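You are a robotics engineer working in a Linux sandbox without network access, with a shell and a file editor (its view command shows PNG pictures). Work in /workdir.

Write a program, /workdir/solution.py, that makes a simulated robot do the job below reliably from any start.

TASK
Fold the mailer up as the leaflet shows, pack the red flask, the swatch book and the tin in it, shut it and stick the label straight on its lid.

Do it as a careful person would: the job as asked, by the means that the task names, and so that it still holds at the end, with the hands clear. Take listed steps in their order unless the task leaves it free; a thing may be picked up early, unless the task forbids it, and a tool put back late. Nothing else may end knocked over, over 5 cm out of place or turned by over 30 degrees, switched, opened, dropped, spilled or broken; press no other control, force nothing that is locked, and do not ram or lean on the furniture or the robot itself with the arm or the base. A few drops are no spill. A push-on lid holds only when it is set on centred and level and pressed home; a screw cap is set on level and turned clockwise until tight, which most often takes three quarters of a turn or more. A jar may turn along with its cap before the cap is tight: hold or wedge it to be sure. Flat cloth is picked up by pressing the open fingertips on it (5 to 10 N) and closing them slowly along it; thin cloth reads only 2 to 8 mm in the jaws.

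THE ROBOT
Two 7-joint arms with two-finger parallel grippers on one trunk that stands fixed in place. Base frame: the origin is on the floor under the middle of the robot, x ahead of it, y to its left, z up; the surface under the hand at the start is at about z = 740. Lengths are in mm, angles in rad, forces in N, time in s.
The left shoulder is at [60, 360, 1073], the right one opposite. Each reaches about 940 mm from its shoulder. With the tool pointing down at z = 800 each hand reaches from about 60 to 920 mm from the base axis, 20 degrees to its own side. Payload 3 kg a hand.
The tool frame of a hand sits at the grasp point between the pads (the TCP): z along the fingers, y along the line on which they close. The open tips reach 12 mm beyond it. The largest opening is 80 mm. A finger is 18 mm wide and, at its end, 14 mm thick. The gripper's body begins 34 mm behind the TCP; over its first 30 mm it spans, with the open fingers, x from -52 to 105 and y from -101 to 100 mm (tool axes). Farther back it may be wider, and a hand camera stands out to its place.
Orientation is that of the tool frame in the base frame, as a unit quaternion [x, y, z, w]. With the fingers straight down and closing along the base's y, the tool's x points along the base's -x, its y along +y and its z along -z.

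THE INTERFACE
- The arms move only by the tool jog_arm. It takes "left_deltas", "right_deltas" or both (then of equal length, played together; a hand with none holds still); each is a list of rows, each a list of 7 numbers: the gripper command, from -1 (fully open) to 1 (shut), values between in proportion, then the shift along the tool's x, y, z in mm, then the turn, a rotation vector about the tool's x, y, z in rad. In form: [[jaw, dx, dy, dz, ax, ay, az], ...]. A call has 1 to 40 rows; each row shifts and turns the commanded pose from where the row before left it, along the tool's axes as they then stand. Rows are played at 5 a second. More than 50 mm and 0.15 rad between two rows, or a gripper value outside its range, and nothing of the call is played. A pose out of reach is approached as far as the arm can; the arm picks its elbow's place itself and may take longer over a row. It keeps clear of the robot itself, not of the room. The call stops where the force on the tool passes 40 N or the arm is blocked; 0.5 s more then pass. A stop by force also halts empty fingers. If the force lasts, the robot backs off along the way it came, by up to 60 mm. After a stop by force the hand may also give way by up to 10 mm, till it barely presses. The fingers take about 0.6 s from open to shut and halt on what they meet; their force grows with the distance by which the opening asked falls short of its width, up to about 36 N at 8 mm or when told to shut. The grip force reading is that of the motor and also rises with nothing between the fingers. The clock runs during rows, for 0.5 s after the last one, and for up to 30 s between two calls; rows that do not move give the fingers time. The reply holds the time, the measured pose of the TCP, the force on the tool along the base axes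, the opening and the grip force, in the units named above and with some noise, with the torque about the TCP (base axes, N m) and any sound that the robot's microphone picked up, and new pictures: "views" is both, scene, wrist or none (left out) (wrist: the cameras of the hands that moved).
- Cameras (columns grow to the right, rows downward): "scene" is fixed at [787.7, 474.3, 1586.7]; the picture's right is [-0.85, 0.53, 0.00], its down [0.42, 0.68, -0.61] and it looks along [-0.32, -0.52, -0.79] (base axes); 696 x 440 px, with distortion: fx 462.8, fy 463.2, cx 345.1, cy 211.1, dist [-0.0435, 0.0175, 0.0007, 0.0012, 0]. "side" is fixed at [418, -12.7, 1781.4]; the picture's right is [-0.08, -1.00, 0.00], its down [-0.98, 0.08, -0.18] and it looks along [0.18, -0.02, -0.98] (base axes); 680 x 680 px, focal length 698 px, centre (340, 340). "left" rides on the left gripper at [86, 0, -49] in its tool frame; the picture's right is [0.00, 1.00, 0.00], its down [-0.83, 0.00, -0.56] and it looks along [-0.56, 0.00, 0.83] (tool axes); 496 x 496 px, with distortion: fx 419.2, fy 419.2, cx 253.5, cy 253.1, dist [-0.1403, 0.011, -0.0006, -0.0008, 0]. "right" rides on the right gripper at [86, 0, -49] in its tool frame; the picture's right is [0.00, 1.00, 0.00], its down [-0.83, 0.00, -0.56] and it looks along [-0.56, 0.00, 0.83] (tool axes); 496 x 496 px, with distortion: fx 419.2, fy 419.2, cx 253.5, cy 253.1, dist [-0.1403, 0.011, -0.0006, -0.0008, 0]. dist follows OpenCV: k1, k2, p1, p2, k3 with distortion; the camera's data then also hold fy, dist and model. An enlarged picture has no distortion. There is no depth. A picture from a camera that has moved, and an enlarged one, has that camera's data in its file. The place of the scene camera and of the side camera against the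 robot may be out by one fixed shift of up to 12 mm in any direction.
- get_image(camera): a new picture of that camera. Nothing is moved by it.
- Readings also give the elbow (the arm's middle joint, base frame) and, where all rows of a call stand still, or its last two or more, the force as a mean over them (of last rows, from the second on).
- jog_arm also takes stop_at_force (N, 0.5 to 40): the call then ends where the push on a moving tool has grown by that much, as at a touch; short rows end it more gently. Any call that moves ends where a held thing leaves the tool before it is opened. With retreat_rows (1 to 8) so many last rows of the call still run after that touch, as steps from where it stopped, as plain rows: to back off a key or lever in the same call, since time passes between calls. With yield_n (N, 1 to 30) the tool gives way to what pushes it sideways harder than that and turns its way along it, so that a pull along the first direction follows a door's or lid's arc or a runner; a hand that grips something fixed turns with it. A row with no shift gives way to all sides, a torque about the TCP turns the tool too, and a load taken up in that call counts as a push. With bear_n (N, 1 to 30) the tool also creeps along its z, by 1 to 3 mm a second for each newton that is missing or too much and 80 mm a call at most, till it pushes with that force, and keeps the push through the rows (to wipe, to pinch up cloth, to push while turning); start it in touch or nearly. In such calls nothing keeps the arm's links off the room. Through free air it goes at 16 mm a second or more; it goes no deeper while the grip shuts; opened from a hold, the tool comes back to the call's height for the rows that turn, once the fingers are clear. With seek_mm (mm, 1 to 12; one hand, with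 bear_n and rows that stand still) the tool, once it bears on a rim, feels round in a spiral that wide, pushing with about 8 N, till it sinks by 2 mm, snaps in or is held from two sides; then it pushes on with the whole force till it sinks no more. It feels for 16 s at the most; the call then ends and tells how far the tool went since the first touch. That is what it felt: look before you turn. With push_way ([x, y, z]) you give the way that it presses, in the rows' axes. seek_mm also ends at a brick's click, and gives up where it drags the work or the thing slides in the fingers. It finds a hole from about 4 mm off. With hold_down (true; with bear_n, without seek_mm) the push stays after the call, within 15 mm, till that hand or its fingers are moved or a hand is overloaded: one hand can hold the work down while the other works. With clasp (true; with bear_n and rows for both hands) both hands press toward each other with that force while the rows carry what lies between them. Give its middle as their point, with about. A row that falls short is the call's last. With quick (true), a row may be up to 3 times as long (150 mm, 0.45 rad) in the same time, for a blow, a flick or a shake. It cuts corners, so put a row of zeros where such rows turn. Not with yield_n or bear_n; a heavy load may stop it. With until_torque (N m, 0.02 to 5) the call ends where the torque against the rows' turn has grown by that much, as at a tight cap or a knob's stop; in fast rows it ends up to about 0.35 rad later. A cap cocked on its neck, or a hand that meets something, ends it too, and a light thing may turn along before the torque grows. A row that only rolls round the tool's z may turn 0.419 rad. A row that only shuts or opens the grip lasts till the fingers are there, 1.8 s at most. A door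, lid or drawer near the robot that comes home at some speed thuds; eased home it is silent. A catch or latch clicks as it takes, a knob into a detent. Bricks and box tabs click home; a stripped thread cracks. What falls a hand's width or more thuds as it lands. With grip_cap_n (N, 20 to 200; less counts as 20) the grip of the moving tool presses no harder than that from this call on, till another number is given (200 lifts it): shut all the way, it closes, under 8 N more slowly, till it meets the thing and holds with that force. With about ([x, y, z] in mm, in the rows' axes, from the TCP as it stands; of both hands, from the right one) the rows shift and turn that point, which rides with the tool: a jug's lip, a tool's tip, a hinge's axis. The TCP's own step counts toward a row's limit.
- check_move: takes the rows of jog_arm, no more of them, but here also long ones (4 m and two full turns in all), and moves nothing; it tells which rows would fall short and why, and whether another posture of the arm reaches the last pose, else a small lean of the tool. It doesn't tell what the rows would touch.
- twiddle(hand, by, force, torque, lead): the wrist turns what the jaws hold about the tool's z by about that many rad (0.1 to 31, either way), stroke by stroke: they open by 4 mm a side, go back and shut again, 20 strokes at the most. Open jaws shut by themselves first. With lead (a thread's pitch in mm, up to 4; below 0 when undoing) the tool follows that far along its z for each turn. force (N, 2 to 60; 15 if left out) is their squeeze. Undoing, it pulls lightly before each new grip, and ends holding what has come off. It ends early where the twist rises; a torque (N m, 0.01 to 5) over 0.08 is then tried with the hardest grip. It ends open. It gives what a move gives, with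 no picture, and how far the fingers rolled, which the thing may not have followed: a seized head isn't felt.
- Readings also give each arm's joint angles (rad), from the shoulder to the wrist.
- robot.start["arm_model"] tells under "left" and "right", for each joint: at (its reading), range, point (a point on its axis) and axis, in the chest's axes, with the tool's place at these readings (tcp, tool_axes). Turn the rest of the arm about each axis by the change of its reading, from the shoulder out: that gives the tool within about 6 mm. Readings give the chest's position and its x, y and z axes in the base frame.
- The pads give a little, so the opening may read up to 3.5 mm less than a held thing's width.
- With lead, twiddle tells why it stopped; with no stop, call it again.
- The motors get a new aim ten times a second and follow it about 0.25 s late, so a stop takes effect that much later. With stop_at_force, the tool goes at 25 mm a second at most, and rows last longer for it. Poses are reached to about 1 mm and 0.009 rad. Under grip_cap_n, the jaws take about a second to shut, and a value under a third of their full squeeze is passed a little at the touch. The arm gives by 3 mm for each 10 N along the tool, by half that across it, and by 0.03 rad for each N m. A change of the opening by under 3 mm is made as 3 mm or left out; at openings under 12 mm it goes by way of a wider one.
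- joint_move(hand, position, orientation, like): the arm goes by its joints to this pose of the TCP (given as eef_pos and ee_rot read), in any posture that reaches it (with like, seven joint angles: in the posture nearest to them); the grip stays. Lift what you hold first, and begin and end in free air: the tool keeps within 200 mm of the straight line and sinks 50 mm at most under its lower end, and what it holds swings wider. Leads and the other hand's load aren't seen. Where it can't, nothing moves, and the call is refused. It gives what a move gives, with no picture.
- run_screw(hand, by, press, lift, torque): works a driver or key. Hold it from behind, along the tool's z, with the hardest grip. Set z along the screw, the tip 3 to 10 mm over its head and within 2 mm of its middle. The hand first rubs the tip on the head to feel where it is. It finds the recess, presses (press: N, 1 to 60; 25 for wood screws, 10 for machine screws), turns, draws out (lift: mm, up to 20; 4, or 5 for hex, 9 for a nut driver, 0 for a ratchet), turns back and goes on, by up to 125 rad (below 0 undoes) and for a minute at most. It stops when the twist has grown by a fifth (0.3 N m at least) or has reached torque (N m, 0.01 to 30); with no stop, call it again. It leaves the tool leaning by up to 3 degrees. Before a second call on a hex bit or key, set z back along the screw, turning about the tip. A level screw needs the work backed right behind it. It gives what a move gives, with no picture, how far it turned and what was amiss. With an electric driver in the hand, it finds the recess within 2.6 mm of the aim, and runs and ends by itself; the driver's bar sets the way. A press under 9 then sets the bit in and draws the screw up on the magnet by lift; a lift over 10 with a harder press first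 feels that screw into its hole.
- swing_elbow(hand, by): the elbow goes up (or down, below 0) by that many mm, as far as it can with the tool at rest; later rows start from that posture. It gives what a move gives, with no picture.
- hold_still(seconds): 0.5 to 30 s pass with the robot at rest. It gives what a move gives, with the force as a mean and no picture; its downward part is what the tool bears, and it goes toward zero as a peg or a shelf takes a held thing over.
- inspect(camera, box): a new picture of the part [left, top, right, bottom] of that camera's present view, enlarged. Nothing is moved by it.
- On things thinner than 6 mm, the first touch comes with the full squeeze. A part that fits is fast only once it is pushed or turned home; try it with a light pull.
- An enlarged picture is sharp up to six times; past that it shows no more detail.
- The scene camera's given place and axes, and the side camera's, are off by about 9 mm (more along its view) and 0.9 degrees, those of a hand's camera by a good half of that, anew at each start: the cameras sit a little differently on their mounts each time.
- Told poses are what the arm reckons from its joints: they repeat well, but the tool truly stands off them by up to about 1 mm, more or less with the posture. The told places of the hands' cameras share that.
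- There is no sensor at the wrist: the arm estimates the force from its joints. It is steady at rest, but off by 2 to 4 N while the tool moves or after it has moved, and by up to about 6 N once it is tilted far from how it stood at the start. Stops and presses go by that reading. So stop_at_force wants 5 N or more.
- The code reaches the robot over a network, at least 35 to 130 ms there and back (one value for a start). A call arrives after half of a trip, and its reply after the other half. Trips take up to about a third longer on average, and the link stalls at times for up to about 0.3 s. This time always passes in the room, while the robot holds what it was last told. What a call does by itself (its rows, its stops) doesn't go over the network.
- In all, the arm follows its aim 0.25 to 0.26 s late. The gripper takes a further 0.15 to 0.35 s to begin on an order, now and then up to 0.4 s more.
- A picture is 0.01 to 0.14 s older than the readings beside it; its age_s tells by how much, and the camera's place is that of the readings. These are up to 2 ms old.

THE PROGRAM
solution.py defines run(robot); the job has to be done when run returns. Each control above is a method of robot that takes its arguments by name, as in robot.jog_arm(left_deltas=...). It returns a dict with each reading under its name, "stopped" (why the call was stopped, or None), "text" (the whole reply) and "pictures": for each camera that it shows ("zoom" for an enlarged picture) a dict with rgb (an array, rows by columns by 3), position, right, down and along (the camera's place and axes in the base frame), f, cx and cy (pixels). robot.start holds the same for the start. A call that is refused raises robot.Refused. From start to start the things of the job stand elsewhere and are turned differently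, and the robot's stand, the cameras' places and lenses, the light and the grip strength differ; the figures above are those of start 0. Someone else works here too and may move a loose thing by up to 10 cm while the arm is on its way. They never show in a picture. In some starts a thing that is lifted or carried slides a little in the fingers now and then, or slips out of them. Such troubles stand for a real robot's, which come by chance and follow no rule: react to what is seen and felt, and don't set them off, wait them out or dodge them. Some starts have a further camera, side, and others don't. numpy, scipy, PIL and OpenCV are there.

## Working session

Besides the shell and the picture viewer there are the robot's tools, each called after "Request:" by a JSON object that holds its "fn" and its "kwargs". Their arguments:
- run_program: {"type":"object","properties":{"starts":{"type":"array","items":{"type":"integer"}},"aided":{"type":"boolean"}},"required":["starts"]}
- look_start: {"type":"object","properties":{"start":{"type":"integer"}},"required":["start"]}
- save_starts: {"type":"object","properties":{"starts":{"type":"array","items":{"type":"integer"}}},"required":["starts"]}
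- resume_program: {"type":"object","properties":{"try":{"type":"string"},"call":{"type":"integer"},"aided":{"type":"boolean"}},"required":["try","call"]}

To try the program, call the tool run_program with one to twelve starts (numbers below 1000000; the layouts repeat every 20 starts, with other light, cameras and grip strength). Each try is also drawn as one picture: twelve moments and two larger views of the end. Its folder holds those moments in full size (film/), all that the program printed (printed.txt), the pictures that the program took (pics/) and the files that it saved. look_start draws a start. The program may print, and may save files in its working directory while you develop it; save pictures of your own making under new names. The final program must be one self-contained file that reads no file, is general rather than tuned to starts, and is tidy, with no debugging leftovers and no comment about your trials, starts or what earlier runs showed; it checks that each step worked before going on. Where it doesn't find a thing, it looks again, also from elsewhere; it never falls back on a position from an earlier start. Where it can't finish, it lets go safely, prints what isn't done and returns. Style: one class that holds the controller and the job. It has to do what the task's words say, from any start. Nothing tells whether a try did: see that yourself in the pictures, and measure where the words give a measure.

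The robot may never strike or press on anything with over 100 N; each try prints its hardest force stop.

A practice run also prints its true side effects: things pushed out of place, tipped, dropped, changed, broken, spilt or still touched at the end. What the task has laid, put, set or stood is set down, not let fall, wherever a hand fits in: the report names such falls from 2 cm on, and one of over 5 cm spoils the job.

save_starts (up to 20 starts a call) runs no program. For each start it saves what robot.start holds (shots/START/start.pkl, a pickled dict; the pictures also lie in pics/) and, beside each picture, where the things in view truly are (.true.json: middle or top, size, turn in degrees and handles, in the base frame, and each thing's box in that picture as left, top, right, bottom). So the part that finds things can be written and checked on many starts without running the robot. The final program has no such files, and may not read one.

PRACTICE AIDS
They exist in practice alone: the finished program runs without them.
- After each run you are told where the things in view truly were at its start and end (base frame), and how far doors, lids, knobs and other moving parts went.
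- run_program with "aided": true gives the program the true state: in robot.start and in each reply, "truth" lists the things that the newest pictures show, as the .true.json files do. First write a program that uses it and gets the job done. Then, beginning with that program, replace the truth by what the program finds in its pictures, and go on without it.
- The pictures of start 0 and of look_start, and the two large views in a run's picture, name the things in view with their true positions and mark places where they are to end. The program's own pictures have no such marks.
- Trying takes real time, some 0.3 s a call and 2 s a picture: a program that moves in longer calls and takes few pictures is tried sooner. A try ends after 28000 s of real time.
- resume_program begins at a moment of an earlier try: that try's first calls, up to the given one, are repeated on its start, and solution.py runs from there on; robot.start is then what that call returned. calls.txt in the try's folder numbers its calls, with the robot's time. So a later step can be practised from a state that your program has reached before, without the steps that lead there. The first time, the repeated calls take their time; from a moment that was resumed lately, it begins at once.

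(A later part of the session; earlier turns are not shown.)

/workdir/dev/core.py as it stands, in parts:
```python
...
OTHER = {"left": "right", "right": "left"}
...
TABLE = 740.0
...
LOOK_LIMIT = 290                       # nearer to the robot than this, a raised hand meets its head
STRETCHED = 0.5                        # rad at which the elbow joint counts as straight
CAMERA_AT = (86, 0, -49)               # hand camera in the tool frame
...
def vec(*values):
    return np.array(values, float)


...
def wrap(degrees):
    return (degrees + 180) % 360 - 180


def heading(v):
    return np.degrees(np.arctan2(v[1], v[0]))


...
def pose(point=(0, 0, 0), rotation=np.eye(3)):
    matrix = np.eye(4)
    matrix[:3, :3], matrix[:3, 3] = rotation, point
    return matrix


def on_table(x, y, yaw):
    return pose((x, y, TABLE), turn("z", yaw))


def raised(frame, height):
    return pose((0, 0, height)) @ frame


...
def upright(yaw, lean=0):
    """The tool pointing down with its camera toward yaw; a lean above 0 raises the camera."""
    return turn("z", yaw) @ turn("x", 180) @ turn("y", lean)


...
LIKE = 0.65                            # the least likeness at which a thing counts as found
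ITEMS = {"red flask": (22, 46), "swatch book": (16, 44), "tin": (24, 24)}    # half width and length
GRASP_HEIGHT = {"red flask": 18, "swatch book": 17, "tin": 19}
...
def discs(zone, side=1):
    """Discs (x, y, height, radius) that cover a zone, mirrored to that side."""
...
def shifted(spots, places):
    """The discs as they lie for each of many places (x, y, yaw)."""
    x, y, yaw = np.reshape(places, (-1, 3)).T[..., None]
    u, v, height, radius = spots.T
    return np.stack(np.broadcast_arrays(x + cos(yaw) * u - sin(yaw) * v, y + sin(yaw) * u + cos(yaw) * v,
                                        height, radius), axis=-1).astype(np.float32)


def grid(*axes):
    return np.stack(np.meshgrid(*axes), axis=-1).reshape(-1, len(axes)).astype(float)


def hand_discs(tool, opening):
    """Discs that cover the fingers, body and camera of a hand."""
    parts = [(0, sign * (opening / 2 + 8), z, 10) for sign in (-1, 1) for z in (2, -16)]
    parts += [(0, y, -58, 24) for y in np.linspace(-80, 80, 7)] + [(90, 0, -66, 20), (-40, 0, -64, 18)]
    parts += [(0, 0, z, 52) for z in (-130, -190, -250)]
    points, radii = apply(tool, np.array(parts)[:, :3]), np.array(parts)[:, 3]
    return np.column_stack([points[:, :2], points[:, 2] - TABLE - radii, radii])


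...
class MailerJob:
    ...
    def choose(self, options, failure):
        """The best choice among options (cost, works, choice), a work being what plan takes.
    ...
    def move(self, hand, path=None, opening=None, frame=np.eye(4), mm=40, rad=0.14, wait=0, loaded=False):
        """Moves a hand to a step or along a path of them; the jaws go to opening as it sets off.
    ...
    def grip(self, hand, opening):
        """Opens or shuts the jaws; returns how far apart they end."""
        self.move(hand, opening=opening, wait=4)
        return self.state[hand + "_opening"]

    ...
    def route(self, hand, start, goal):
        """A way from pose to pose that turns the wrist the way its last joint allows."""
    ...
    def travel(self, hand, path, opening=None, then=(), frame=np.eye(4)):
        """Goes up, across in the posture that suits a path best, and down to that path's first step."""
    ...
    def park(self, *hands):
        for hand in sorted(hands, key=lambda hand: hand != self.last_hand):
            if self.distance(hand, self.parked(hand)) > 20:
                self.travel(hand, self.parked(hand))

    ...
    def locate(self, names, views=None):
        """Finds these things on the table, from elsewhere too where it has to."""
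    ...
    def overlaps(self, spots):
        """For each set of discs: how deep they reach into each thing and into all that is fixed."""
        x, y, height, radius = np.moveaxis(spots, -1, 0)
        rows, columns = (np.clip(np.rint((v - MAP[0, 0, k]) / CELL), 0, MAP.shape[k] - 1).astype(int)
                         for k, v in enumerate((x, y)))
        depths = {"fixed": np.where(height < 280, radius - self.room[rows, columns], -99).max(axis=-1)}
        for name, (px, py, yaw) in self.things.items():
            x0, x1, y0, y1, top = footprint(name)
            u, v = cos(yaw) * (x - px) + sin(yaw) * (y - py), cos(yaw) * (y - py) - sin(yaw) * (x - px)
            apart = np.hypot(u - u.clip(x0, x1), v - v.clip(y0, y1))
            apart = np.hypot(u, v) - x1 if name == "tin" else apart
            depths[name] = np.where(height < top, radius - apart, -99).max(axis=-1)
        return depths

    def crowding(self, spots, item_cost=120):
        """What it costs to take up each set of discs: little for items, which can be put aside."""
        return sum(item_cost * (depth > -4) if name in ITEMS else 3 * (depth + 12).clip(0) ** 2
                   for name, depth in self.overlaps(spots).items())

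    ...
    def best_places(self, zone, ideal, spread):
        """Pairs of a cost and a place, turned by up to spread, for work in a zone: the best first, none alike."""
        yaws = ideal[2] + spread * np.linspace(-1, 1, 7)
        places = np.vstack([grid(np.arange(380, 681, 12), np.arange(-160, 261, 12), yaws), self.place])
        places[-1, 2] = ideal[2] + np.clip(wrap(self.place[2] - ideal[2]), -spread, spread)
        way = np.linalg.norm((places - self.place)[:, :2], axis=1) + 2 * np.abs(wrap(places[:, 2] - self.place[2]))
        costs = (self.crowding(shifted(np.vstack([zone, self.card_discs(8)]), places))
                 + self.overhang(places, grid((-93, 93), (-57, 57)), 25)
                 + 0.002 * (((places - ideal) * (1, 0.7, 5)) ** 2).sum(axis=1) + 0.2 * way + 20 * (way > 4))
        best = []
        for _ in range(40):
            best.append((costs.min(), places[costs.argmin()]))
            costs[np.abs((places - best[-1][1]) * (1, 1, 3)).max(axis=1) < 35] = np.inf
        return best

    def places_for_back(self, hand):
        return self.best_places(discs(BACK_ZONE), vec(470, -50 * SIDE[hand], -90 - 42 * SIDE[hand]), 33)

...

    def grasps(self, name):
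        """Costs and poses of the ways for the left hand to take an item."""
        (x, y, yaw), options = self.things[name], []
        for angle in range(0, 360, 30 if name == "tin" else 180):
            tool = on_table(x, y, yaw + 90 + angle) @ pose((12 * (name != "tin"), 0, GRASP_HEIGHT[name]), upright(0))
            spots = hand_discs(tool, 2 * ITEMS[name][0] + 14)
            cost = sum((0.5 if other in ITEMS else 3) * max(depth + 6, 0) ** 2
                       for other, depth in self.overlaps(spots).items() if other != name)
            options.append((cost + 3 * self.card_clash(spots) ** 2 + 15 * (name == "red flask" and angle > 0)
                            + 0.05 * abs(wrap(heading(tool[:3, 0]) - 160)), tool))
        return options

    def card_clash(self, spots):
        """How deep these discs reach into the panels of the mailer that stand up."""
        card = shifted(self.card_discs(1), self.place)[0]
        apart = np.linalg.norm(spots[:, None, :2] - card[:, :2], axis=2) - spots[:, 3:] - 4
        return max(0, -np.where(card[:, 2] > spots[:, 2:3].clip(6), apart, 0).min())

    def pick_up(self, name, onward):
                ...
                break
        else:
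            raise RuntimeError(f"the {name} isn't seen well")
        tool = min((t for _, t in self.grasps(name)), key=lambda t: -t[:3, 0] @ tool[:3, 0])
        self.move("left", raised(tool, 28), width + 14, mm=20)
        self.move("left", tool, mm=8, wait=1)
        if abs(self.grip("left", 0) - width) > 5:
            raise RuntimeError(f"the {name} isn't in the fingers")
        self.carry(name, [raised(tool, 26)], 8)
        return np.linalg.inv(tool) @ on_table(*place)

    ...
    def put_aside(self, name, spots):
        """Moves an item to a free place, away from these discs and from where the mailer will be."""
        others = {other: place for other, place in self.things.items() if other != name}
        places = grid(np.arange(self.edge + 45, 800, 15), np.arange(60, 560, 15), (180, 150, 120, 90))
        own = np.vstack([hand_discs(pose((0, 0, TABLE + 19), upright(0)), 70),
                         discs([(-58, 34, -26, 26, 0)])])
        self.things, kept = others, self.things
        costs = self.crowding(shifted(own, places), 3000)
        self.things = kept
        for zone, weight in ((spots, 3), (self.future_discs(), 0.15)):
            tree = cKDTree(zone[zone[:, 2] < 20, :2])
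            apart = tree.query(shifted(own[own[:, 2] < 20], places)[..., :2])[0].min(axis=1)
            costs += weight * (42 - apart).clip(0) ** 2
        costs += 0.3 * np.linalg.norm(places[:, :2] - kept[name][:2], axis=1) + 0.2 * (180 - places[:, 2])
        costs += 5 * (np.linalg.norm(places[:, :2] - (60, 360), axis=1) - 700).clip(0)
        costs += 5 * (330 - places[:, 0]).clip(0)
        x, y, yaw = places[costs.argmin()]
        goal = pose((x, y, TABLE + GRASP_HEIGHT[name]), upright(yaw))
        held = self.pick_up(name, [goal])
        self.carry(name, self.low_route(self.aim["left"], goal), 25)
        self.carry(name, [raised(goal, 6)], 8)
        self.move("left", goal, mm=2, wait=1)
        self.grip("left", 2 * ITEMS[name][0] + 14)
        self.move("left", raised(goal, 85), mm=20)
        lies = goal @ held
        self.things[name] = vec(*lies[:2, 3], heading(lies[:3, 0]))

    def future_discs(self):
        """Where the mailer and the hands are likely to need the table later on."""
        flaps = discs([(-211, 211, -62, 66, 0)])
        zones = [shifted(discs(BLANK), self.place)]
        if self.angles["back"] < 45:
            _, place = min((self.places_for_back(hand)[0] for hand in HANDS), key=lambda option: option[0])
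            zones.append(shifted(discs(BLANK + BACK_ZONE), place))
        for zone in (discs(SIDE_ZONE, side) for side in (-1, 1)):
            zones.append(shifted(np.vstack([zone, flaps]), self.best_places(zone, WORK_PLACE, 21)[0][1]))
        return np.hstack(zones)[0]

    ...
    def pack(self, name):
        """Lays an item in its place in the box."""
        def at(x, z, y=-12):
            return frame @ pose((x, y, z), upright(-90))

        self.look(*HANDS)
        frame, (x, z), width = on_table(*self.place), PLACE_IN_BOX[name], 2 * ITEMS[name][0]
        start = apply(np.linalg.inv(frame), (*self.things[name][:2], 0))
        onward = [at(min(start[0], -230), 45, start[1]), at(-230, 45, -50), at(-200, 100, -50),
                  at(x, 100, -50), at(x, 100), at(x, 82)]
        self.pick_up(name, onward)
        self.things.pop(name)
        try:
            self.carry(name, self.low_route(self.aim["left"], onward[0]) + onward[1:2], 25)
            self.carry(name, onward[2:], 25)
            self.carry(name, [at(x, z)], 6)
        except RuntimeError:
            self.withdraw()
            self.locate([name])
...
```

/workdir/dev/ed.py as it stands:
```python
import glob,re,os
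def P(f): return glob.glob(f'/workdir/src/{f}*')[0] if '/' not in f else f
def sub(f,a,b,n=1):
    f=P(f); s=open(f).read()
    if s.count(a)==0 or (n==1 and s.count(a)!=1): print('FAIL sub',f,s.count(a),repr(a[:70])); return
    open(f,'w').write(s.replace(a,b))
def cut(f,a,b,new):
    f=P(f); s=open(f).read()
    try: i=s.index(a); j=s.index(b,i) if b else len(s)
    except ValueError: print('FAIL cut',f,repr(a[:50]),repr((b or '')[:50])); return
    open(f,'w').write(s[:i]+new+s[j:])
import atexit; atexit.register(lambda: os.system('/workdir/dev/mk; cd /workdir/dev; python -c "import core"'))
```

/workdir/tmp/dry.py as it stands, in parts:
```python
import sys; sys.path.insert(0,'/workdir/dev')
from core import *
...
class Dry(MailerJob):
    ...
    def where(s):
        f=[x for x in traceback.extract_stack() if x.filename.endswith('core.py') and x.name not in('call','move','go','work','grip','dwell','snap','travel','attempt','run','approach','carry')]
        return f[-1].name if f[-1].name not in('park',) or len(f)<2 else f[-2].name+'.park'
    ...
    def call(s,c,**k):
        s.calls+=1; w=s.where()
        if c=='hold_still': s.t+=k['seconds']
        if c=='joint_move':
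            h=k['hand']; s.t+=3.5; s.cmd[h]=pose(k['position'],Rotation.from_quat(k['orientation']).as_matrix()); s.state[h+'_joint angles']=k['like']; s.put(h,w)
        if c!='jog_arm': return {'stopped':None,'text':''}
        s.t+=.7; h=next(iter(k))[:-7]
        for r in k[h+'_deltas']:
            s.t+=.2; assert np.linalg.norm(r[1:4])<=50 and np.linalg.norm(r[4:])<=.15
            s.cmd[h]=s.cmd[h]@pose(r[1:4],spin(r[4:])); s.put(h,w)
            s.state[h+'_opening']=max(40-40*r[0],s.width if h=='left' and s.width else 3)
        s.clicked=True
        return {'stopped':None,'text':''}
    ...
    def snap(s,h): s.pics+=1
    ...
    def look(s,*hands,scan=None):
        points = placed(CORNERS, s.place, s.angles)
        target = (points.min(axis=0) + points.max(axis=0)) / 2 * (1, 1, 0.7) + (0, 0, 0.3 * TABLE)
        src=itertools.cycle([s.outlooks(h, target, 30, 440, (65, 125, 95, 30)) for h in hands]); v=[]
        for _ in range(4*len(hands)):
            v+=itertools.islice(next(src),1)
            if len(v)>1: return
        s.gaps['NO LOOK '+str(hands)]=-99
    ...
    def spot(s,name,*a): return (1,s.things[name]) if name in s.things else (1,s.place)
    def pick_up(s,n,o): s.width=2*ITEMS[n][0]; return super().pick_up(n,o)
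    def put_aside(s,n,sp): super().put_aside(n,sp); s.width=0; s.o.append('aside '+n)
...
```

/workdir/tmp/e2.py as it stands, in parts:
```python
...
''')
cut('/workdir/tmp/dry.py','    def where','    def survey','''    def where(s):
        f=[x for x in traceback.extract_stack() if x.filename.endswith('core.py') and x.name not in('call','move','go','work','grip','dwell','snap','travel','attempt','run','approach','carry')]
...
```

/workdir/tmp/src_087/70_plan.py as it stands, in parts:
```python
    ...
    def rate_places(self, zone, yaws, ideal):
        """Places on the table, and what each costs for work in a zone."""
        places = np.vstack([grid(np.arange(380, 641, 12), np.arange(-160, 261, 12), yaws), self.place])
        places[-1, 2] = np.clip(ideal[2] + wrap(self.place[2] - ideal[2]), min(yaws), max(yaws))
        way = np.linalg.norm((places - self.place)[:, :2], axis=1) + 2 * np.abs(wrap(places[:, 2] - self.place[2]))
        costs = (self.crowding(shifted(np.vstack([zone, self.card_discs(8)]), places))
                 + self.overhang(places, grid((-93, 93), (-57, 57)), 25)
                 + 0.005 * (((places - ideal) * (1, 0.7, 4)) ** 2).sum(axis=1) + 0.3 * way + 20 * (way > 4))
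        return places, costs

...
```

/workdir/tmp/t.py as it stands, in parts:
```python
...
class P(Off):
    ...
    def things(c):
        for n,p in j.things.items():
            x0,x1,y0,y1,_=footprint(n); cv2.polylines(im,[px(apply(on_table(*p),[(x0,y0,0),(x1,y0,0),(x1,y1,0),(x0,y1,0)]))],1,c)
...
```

```bash
cd /workdir; cat > tmp/e3.py <<'EOF'
import sys; sys.path.insert(0,'/workdir/dev')
from ed import *
sub('10','STRETCHED = 0.5 ','CRAMPED = 335                          # nearer to its shoulder than this, an arm can hardly hold its hand upright\nSTRETCHED = 0.5 ')
cut('75','    def grasps','    def card_clash','''    def grasps(self, name, lean):
        """Costs and poses of the ways to take an item with the tool at that lean."""
        (x, y, yaw), options = self.things[name], []
        for angle in range(0, 360, 30 if name == "tin" else 180):
            tool = on_table(x, y, yaw + 90 + angle) @ pose((12 * (name != "tin"), 0, GRASP_HEIGHT[name]), upright(0, lean))
            spots = hand_discs(tool, 2 * ITEMS[name][0] + 14)
            cost = sum((0.5 if other in ITEMS else 3) * max(depth + 6, 0) ** 2
                       for other, depth in self.overlaps(spots).items() if other != name)
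            options.append((cost + 3 * self.card_clash(spots) ** 2 + 15 * (name == "red flask" and angle > 0)
                            + 0.05 * abs(wrap(heading(tool[:3, 0]) - 160)), tool))
        return options

''')
cut('75','    def pick_up','    def future_discs','''    def pick_up(self, name, ways):
        """Takes an item just off the table in the best of the ways (cost, hand, lean, poses to carry it through).

        Returns that hand and those poses, and where the item lies in the tool's frame.
        """
        width = 2 * ITEMS[name][0]
        self.park(*HANDS)
        for _ in range(4):
            options, grasps = [], {lean: self.grasps(name, lean) for _, _, lean, _ in ways}
            for cost, hand, lean, onward in ways:
                for clash, tool in grasps[lean]:
                    path = [raised(tool, 85), tool, *self.low_route(hand, raised(tool, 26), onward[0]), *onward]
                    options.append((cost + clash, [(hand, path)], (hand, lean, onward, path)))
            hand, lean, onward, path = self.choose(options, f"the {name} is out of reach")
            self.park(OTHER[hand])
            self.travel(hand, path, width + 14)
            likeness, place = self.spot(name, self.snap(hand), self.things[name], (30, 30))
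            if likeness < LIKE:
                self.locate([name])
                self.park(*HANDS)
                continue
            moved, self.things[name] = np.linalg.norm((place - self.things[name])[:2]), place
            if moved < 8:
                break
        else:
            raise RuntimeError(f"the {name} isn't seen well")
        tool = min((tool for _, tool in self.grasps(name, lean)), key=lambda tool: apart(tool, path[1])[1])
        self.move(hand, raised(tool, 28), width + 14, mm=20)
        self.move(hand, tool, mm=8, wait=1)
        if abs(self.grip(hand, 0) - width) > 5:
            raise RuntimeError(f"the {name} isn't in the fingers")
        self.carry(hand, name, [raised(tool, 26)], 8)
        return hand, onward, np.linalg.inv(tool) @ on_table(*place)

    def carry(self, hand, name, path, mm):
        """Moves an item along a path and checks that it is still held."""
        self.move(hand, path, mm=mm, wait=1, loaded=True)
        if abs(self.state[hand + "_opening"] - 2 * ITEMS[name][0]) > 5:
            raise RuntimeError(f"the {name} slipped")

    def low_route(self, hand, start, goal):
        """A level way for a hand from a pose to above or below another."""
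        return [raised(tool, start[2, 3] - tool[2, 3]) for tool in self.route(hand, start, goal)]

    def from_shoulder(self, places):
        return np.linalg.norm(places[..., :2] - self.arms["left"]["points"][0, :2], axis=-1)

    def put_aside(self, name, spots):
        """Moves an item to a free place, away from these discs and from where the mailer will be."""
        places = grid(np.arange(max(self.edge + 45, 300), 800, 15), np.arange(60, 560, 15), (180, 150, 120, 90))
        own = np.vstack([hand_discs(pose((0, 0, TABLE + 19), upright(0)), 70), discs([(-58, 34, -26, 26, 0)])])
        costs = self.crowding(shifted(own, places), 3000, name)
        for zone, weight in ((spots, 3), (self.future_discs(), 0.15)):
            gaps = cKDTree(zone[zone[:, 2] < 20, :2]).query(shifted(own[own[:, 2] < 20], places)[..., :2])[0]
            costs += weight * (42 - gaps.min(axis=1)).clip(0) ** 2
        costs += 0.3 * np.linalg.norm((places - self.things[name])[:, :2], axis=1) + 0.2 * (180 - places[:, 2])
        costs += 8 * (np.abs(self.from_shoulder(places) - 540) - 160).clip(0)
        hand, (goal,), held = self.pick_up(name, [
            (cost + 2 * abs(lean) + 30 * (hand == "right"), hand, lean,
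             [pose((x, y, TABLE + GRASP_HEIGHT[name]), upright(yaw, lean))])
            for cost, (x, y, yaw) in unlike(costs, places, 5) for hand in HANDS for lean in (0, 15, -15)])
        self.carry(hand, name, self.low_route(hand, self.aim[hand], goal), 25)
        self.carry(hand, name, [raised(goal, 6)], 8)
        self.move(hand, goal, mm=2, wait=1)
        self.grip(hand, 2 * ITEMS[name][0] + 14)
        self.move(hand, raised(goal, 85), mm=20)
        lies = goal @ held
        self.things[name] = vec(*lies[:2, 3], heading(lies[:3, 0]))

''')
sub('75','''        self.look(*HANDS)
        frame,''','''        if self.from_shoulder(self.things[name]) < CRAMPED:
            self.put_aside(name, shifted(discs([(-260, 120, -120, 150, 0)]), self.place)[0])
        self.look(*HANDS)
        frame,''')
sub('75','self.pick_up(name, onward)','self.pick_up(name, [(0, "left", 0, onward)])')
sub('75','self.carry(name, self.low_route(self.aim["left"]','self.carry(name, self.low_route("left", self.aim["left"]')
sub('75','self.carry(name,','self.carry("left", name,',0)
cut('70','        best = []','    def places_for_back','''        return unlike(costs, places, 40)

''')
sub('70','''for work in a zone: the best first, none alike."""''','''for work in a zone."""''')
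sub('70','''    def crowding(self, spots, item_cost=120):''','''    def crowding(self, spots, item_cost=120, but=None):''')
sub('70','for name, depth in self.overlaps(spots).items())','for name, depth in self.overlaps(spots).items() if name != but)')
sub('70','''            apart = np.hypot(u - u.clip(x0, x1), v - v.clip(y0, y1))
            apart = np.hypot(u, v) - x1 if name == "tin" else apart
            depths[name] = np.where(height < top, radius - apart, -99).max(axis=-1)''','''            gaps = np.hypot(u, v) - x1 if name == "tin" else np.hypot(u - u.clip(x0, x1), v - v.clip(y0, y1))
            depths[name] = np.where(height < top, radius - gaps, -99).max(axis=-1)''')
sub('75','''        apart = np.linalg.norm(spots[:, None, :2]''','''        gaps = np.linalg.norm(spots[:, None, :2]''')
sub('75','.clip(6), apart, 0)','.clip(6), gaps, 0)')
sub('40','def hand_discs','''def unlike(costs, places, count):
    """So many pairs of a cost and a place: the cheapest first, and none like an earlier one."""
    best = []
    for _ in range(count):
        best.append((costs.min(), places[costs.argmin()]))
        costs = np.where(np.abs((places - best[-1][1]) * (1, 1, 3)).max(axis=1) < 35, np.inf, costs)
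    return best


def hand_discs''')
sub('/workdir/tmp/dry.py',"s.width if h=='left' and s.width else 3","s.width or 3")
EOF
python tmp/e3.py; export OMP_NUM_THREADS=1 OPENBLAS_NUM_THREADS=1; (timeout 280 python tmp/dry.py 5 7 2>&1 | tail -8) & (timeout 280 python tmp/dry.py 12 2 2>&1 | tail -8); wait
```

```text
5 2:[404. -64. -26.] 3:[464. -28. -83.] aside red flask 4:[ 536.   92. -104.] aside red flask 5:[536.  68. -90.] 6:[ 452. -112.  -90.] aside tin  11{'strain pick_up': -167}  12{'outlooks': 19}  13{'strain stick_label': -204} | T 1058 pics 66 calls 388 cpu 48
7 aside red flask 2:[440. -16. -15.] 3:[536. -16. -90.] 3{'outlooks REACH left': -99} aside swatch book 4:[500. 104. -83.] 4{'outlooks REACH right': -99} 5:[536.  32. -90.] 6:[488. -76. -90.] | T 1036 pics 65 calls 376 cpu 34
12 2:[440.  56. -26.] 3:[512.   8. -97.] aside swatch book 4:[ 524.  152. -104.] 5:[524.  56. -90.] 6:[428. -64. -76.] aside tin  13{'strain peel_label': -86, 'strain stick_label': -142} | T 1027 pics 65 calls 374 cpu 46
2 aside red flask aside tin 2:[416. -52. -26.] 3:[500. -28. -83.] 4:[512.  -4. -83.] 5:[548. -52. -90.] 6:[464. -52. -90.]  13{'strain stick_label': -127} | T 1020 pics 65 calls 374 cpu 37
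```

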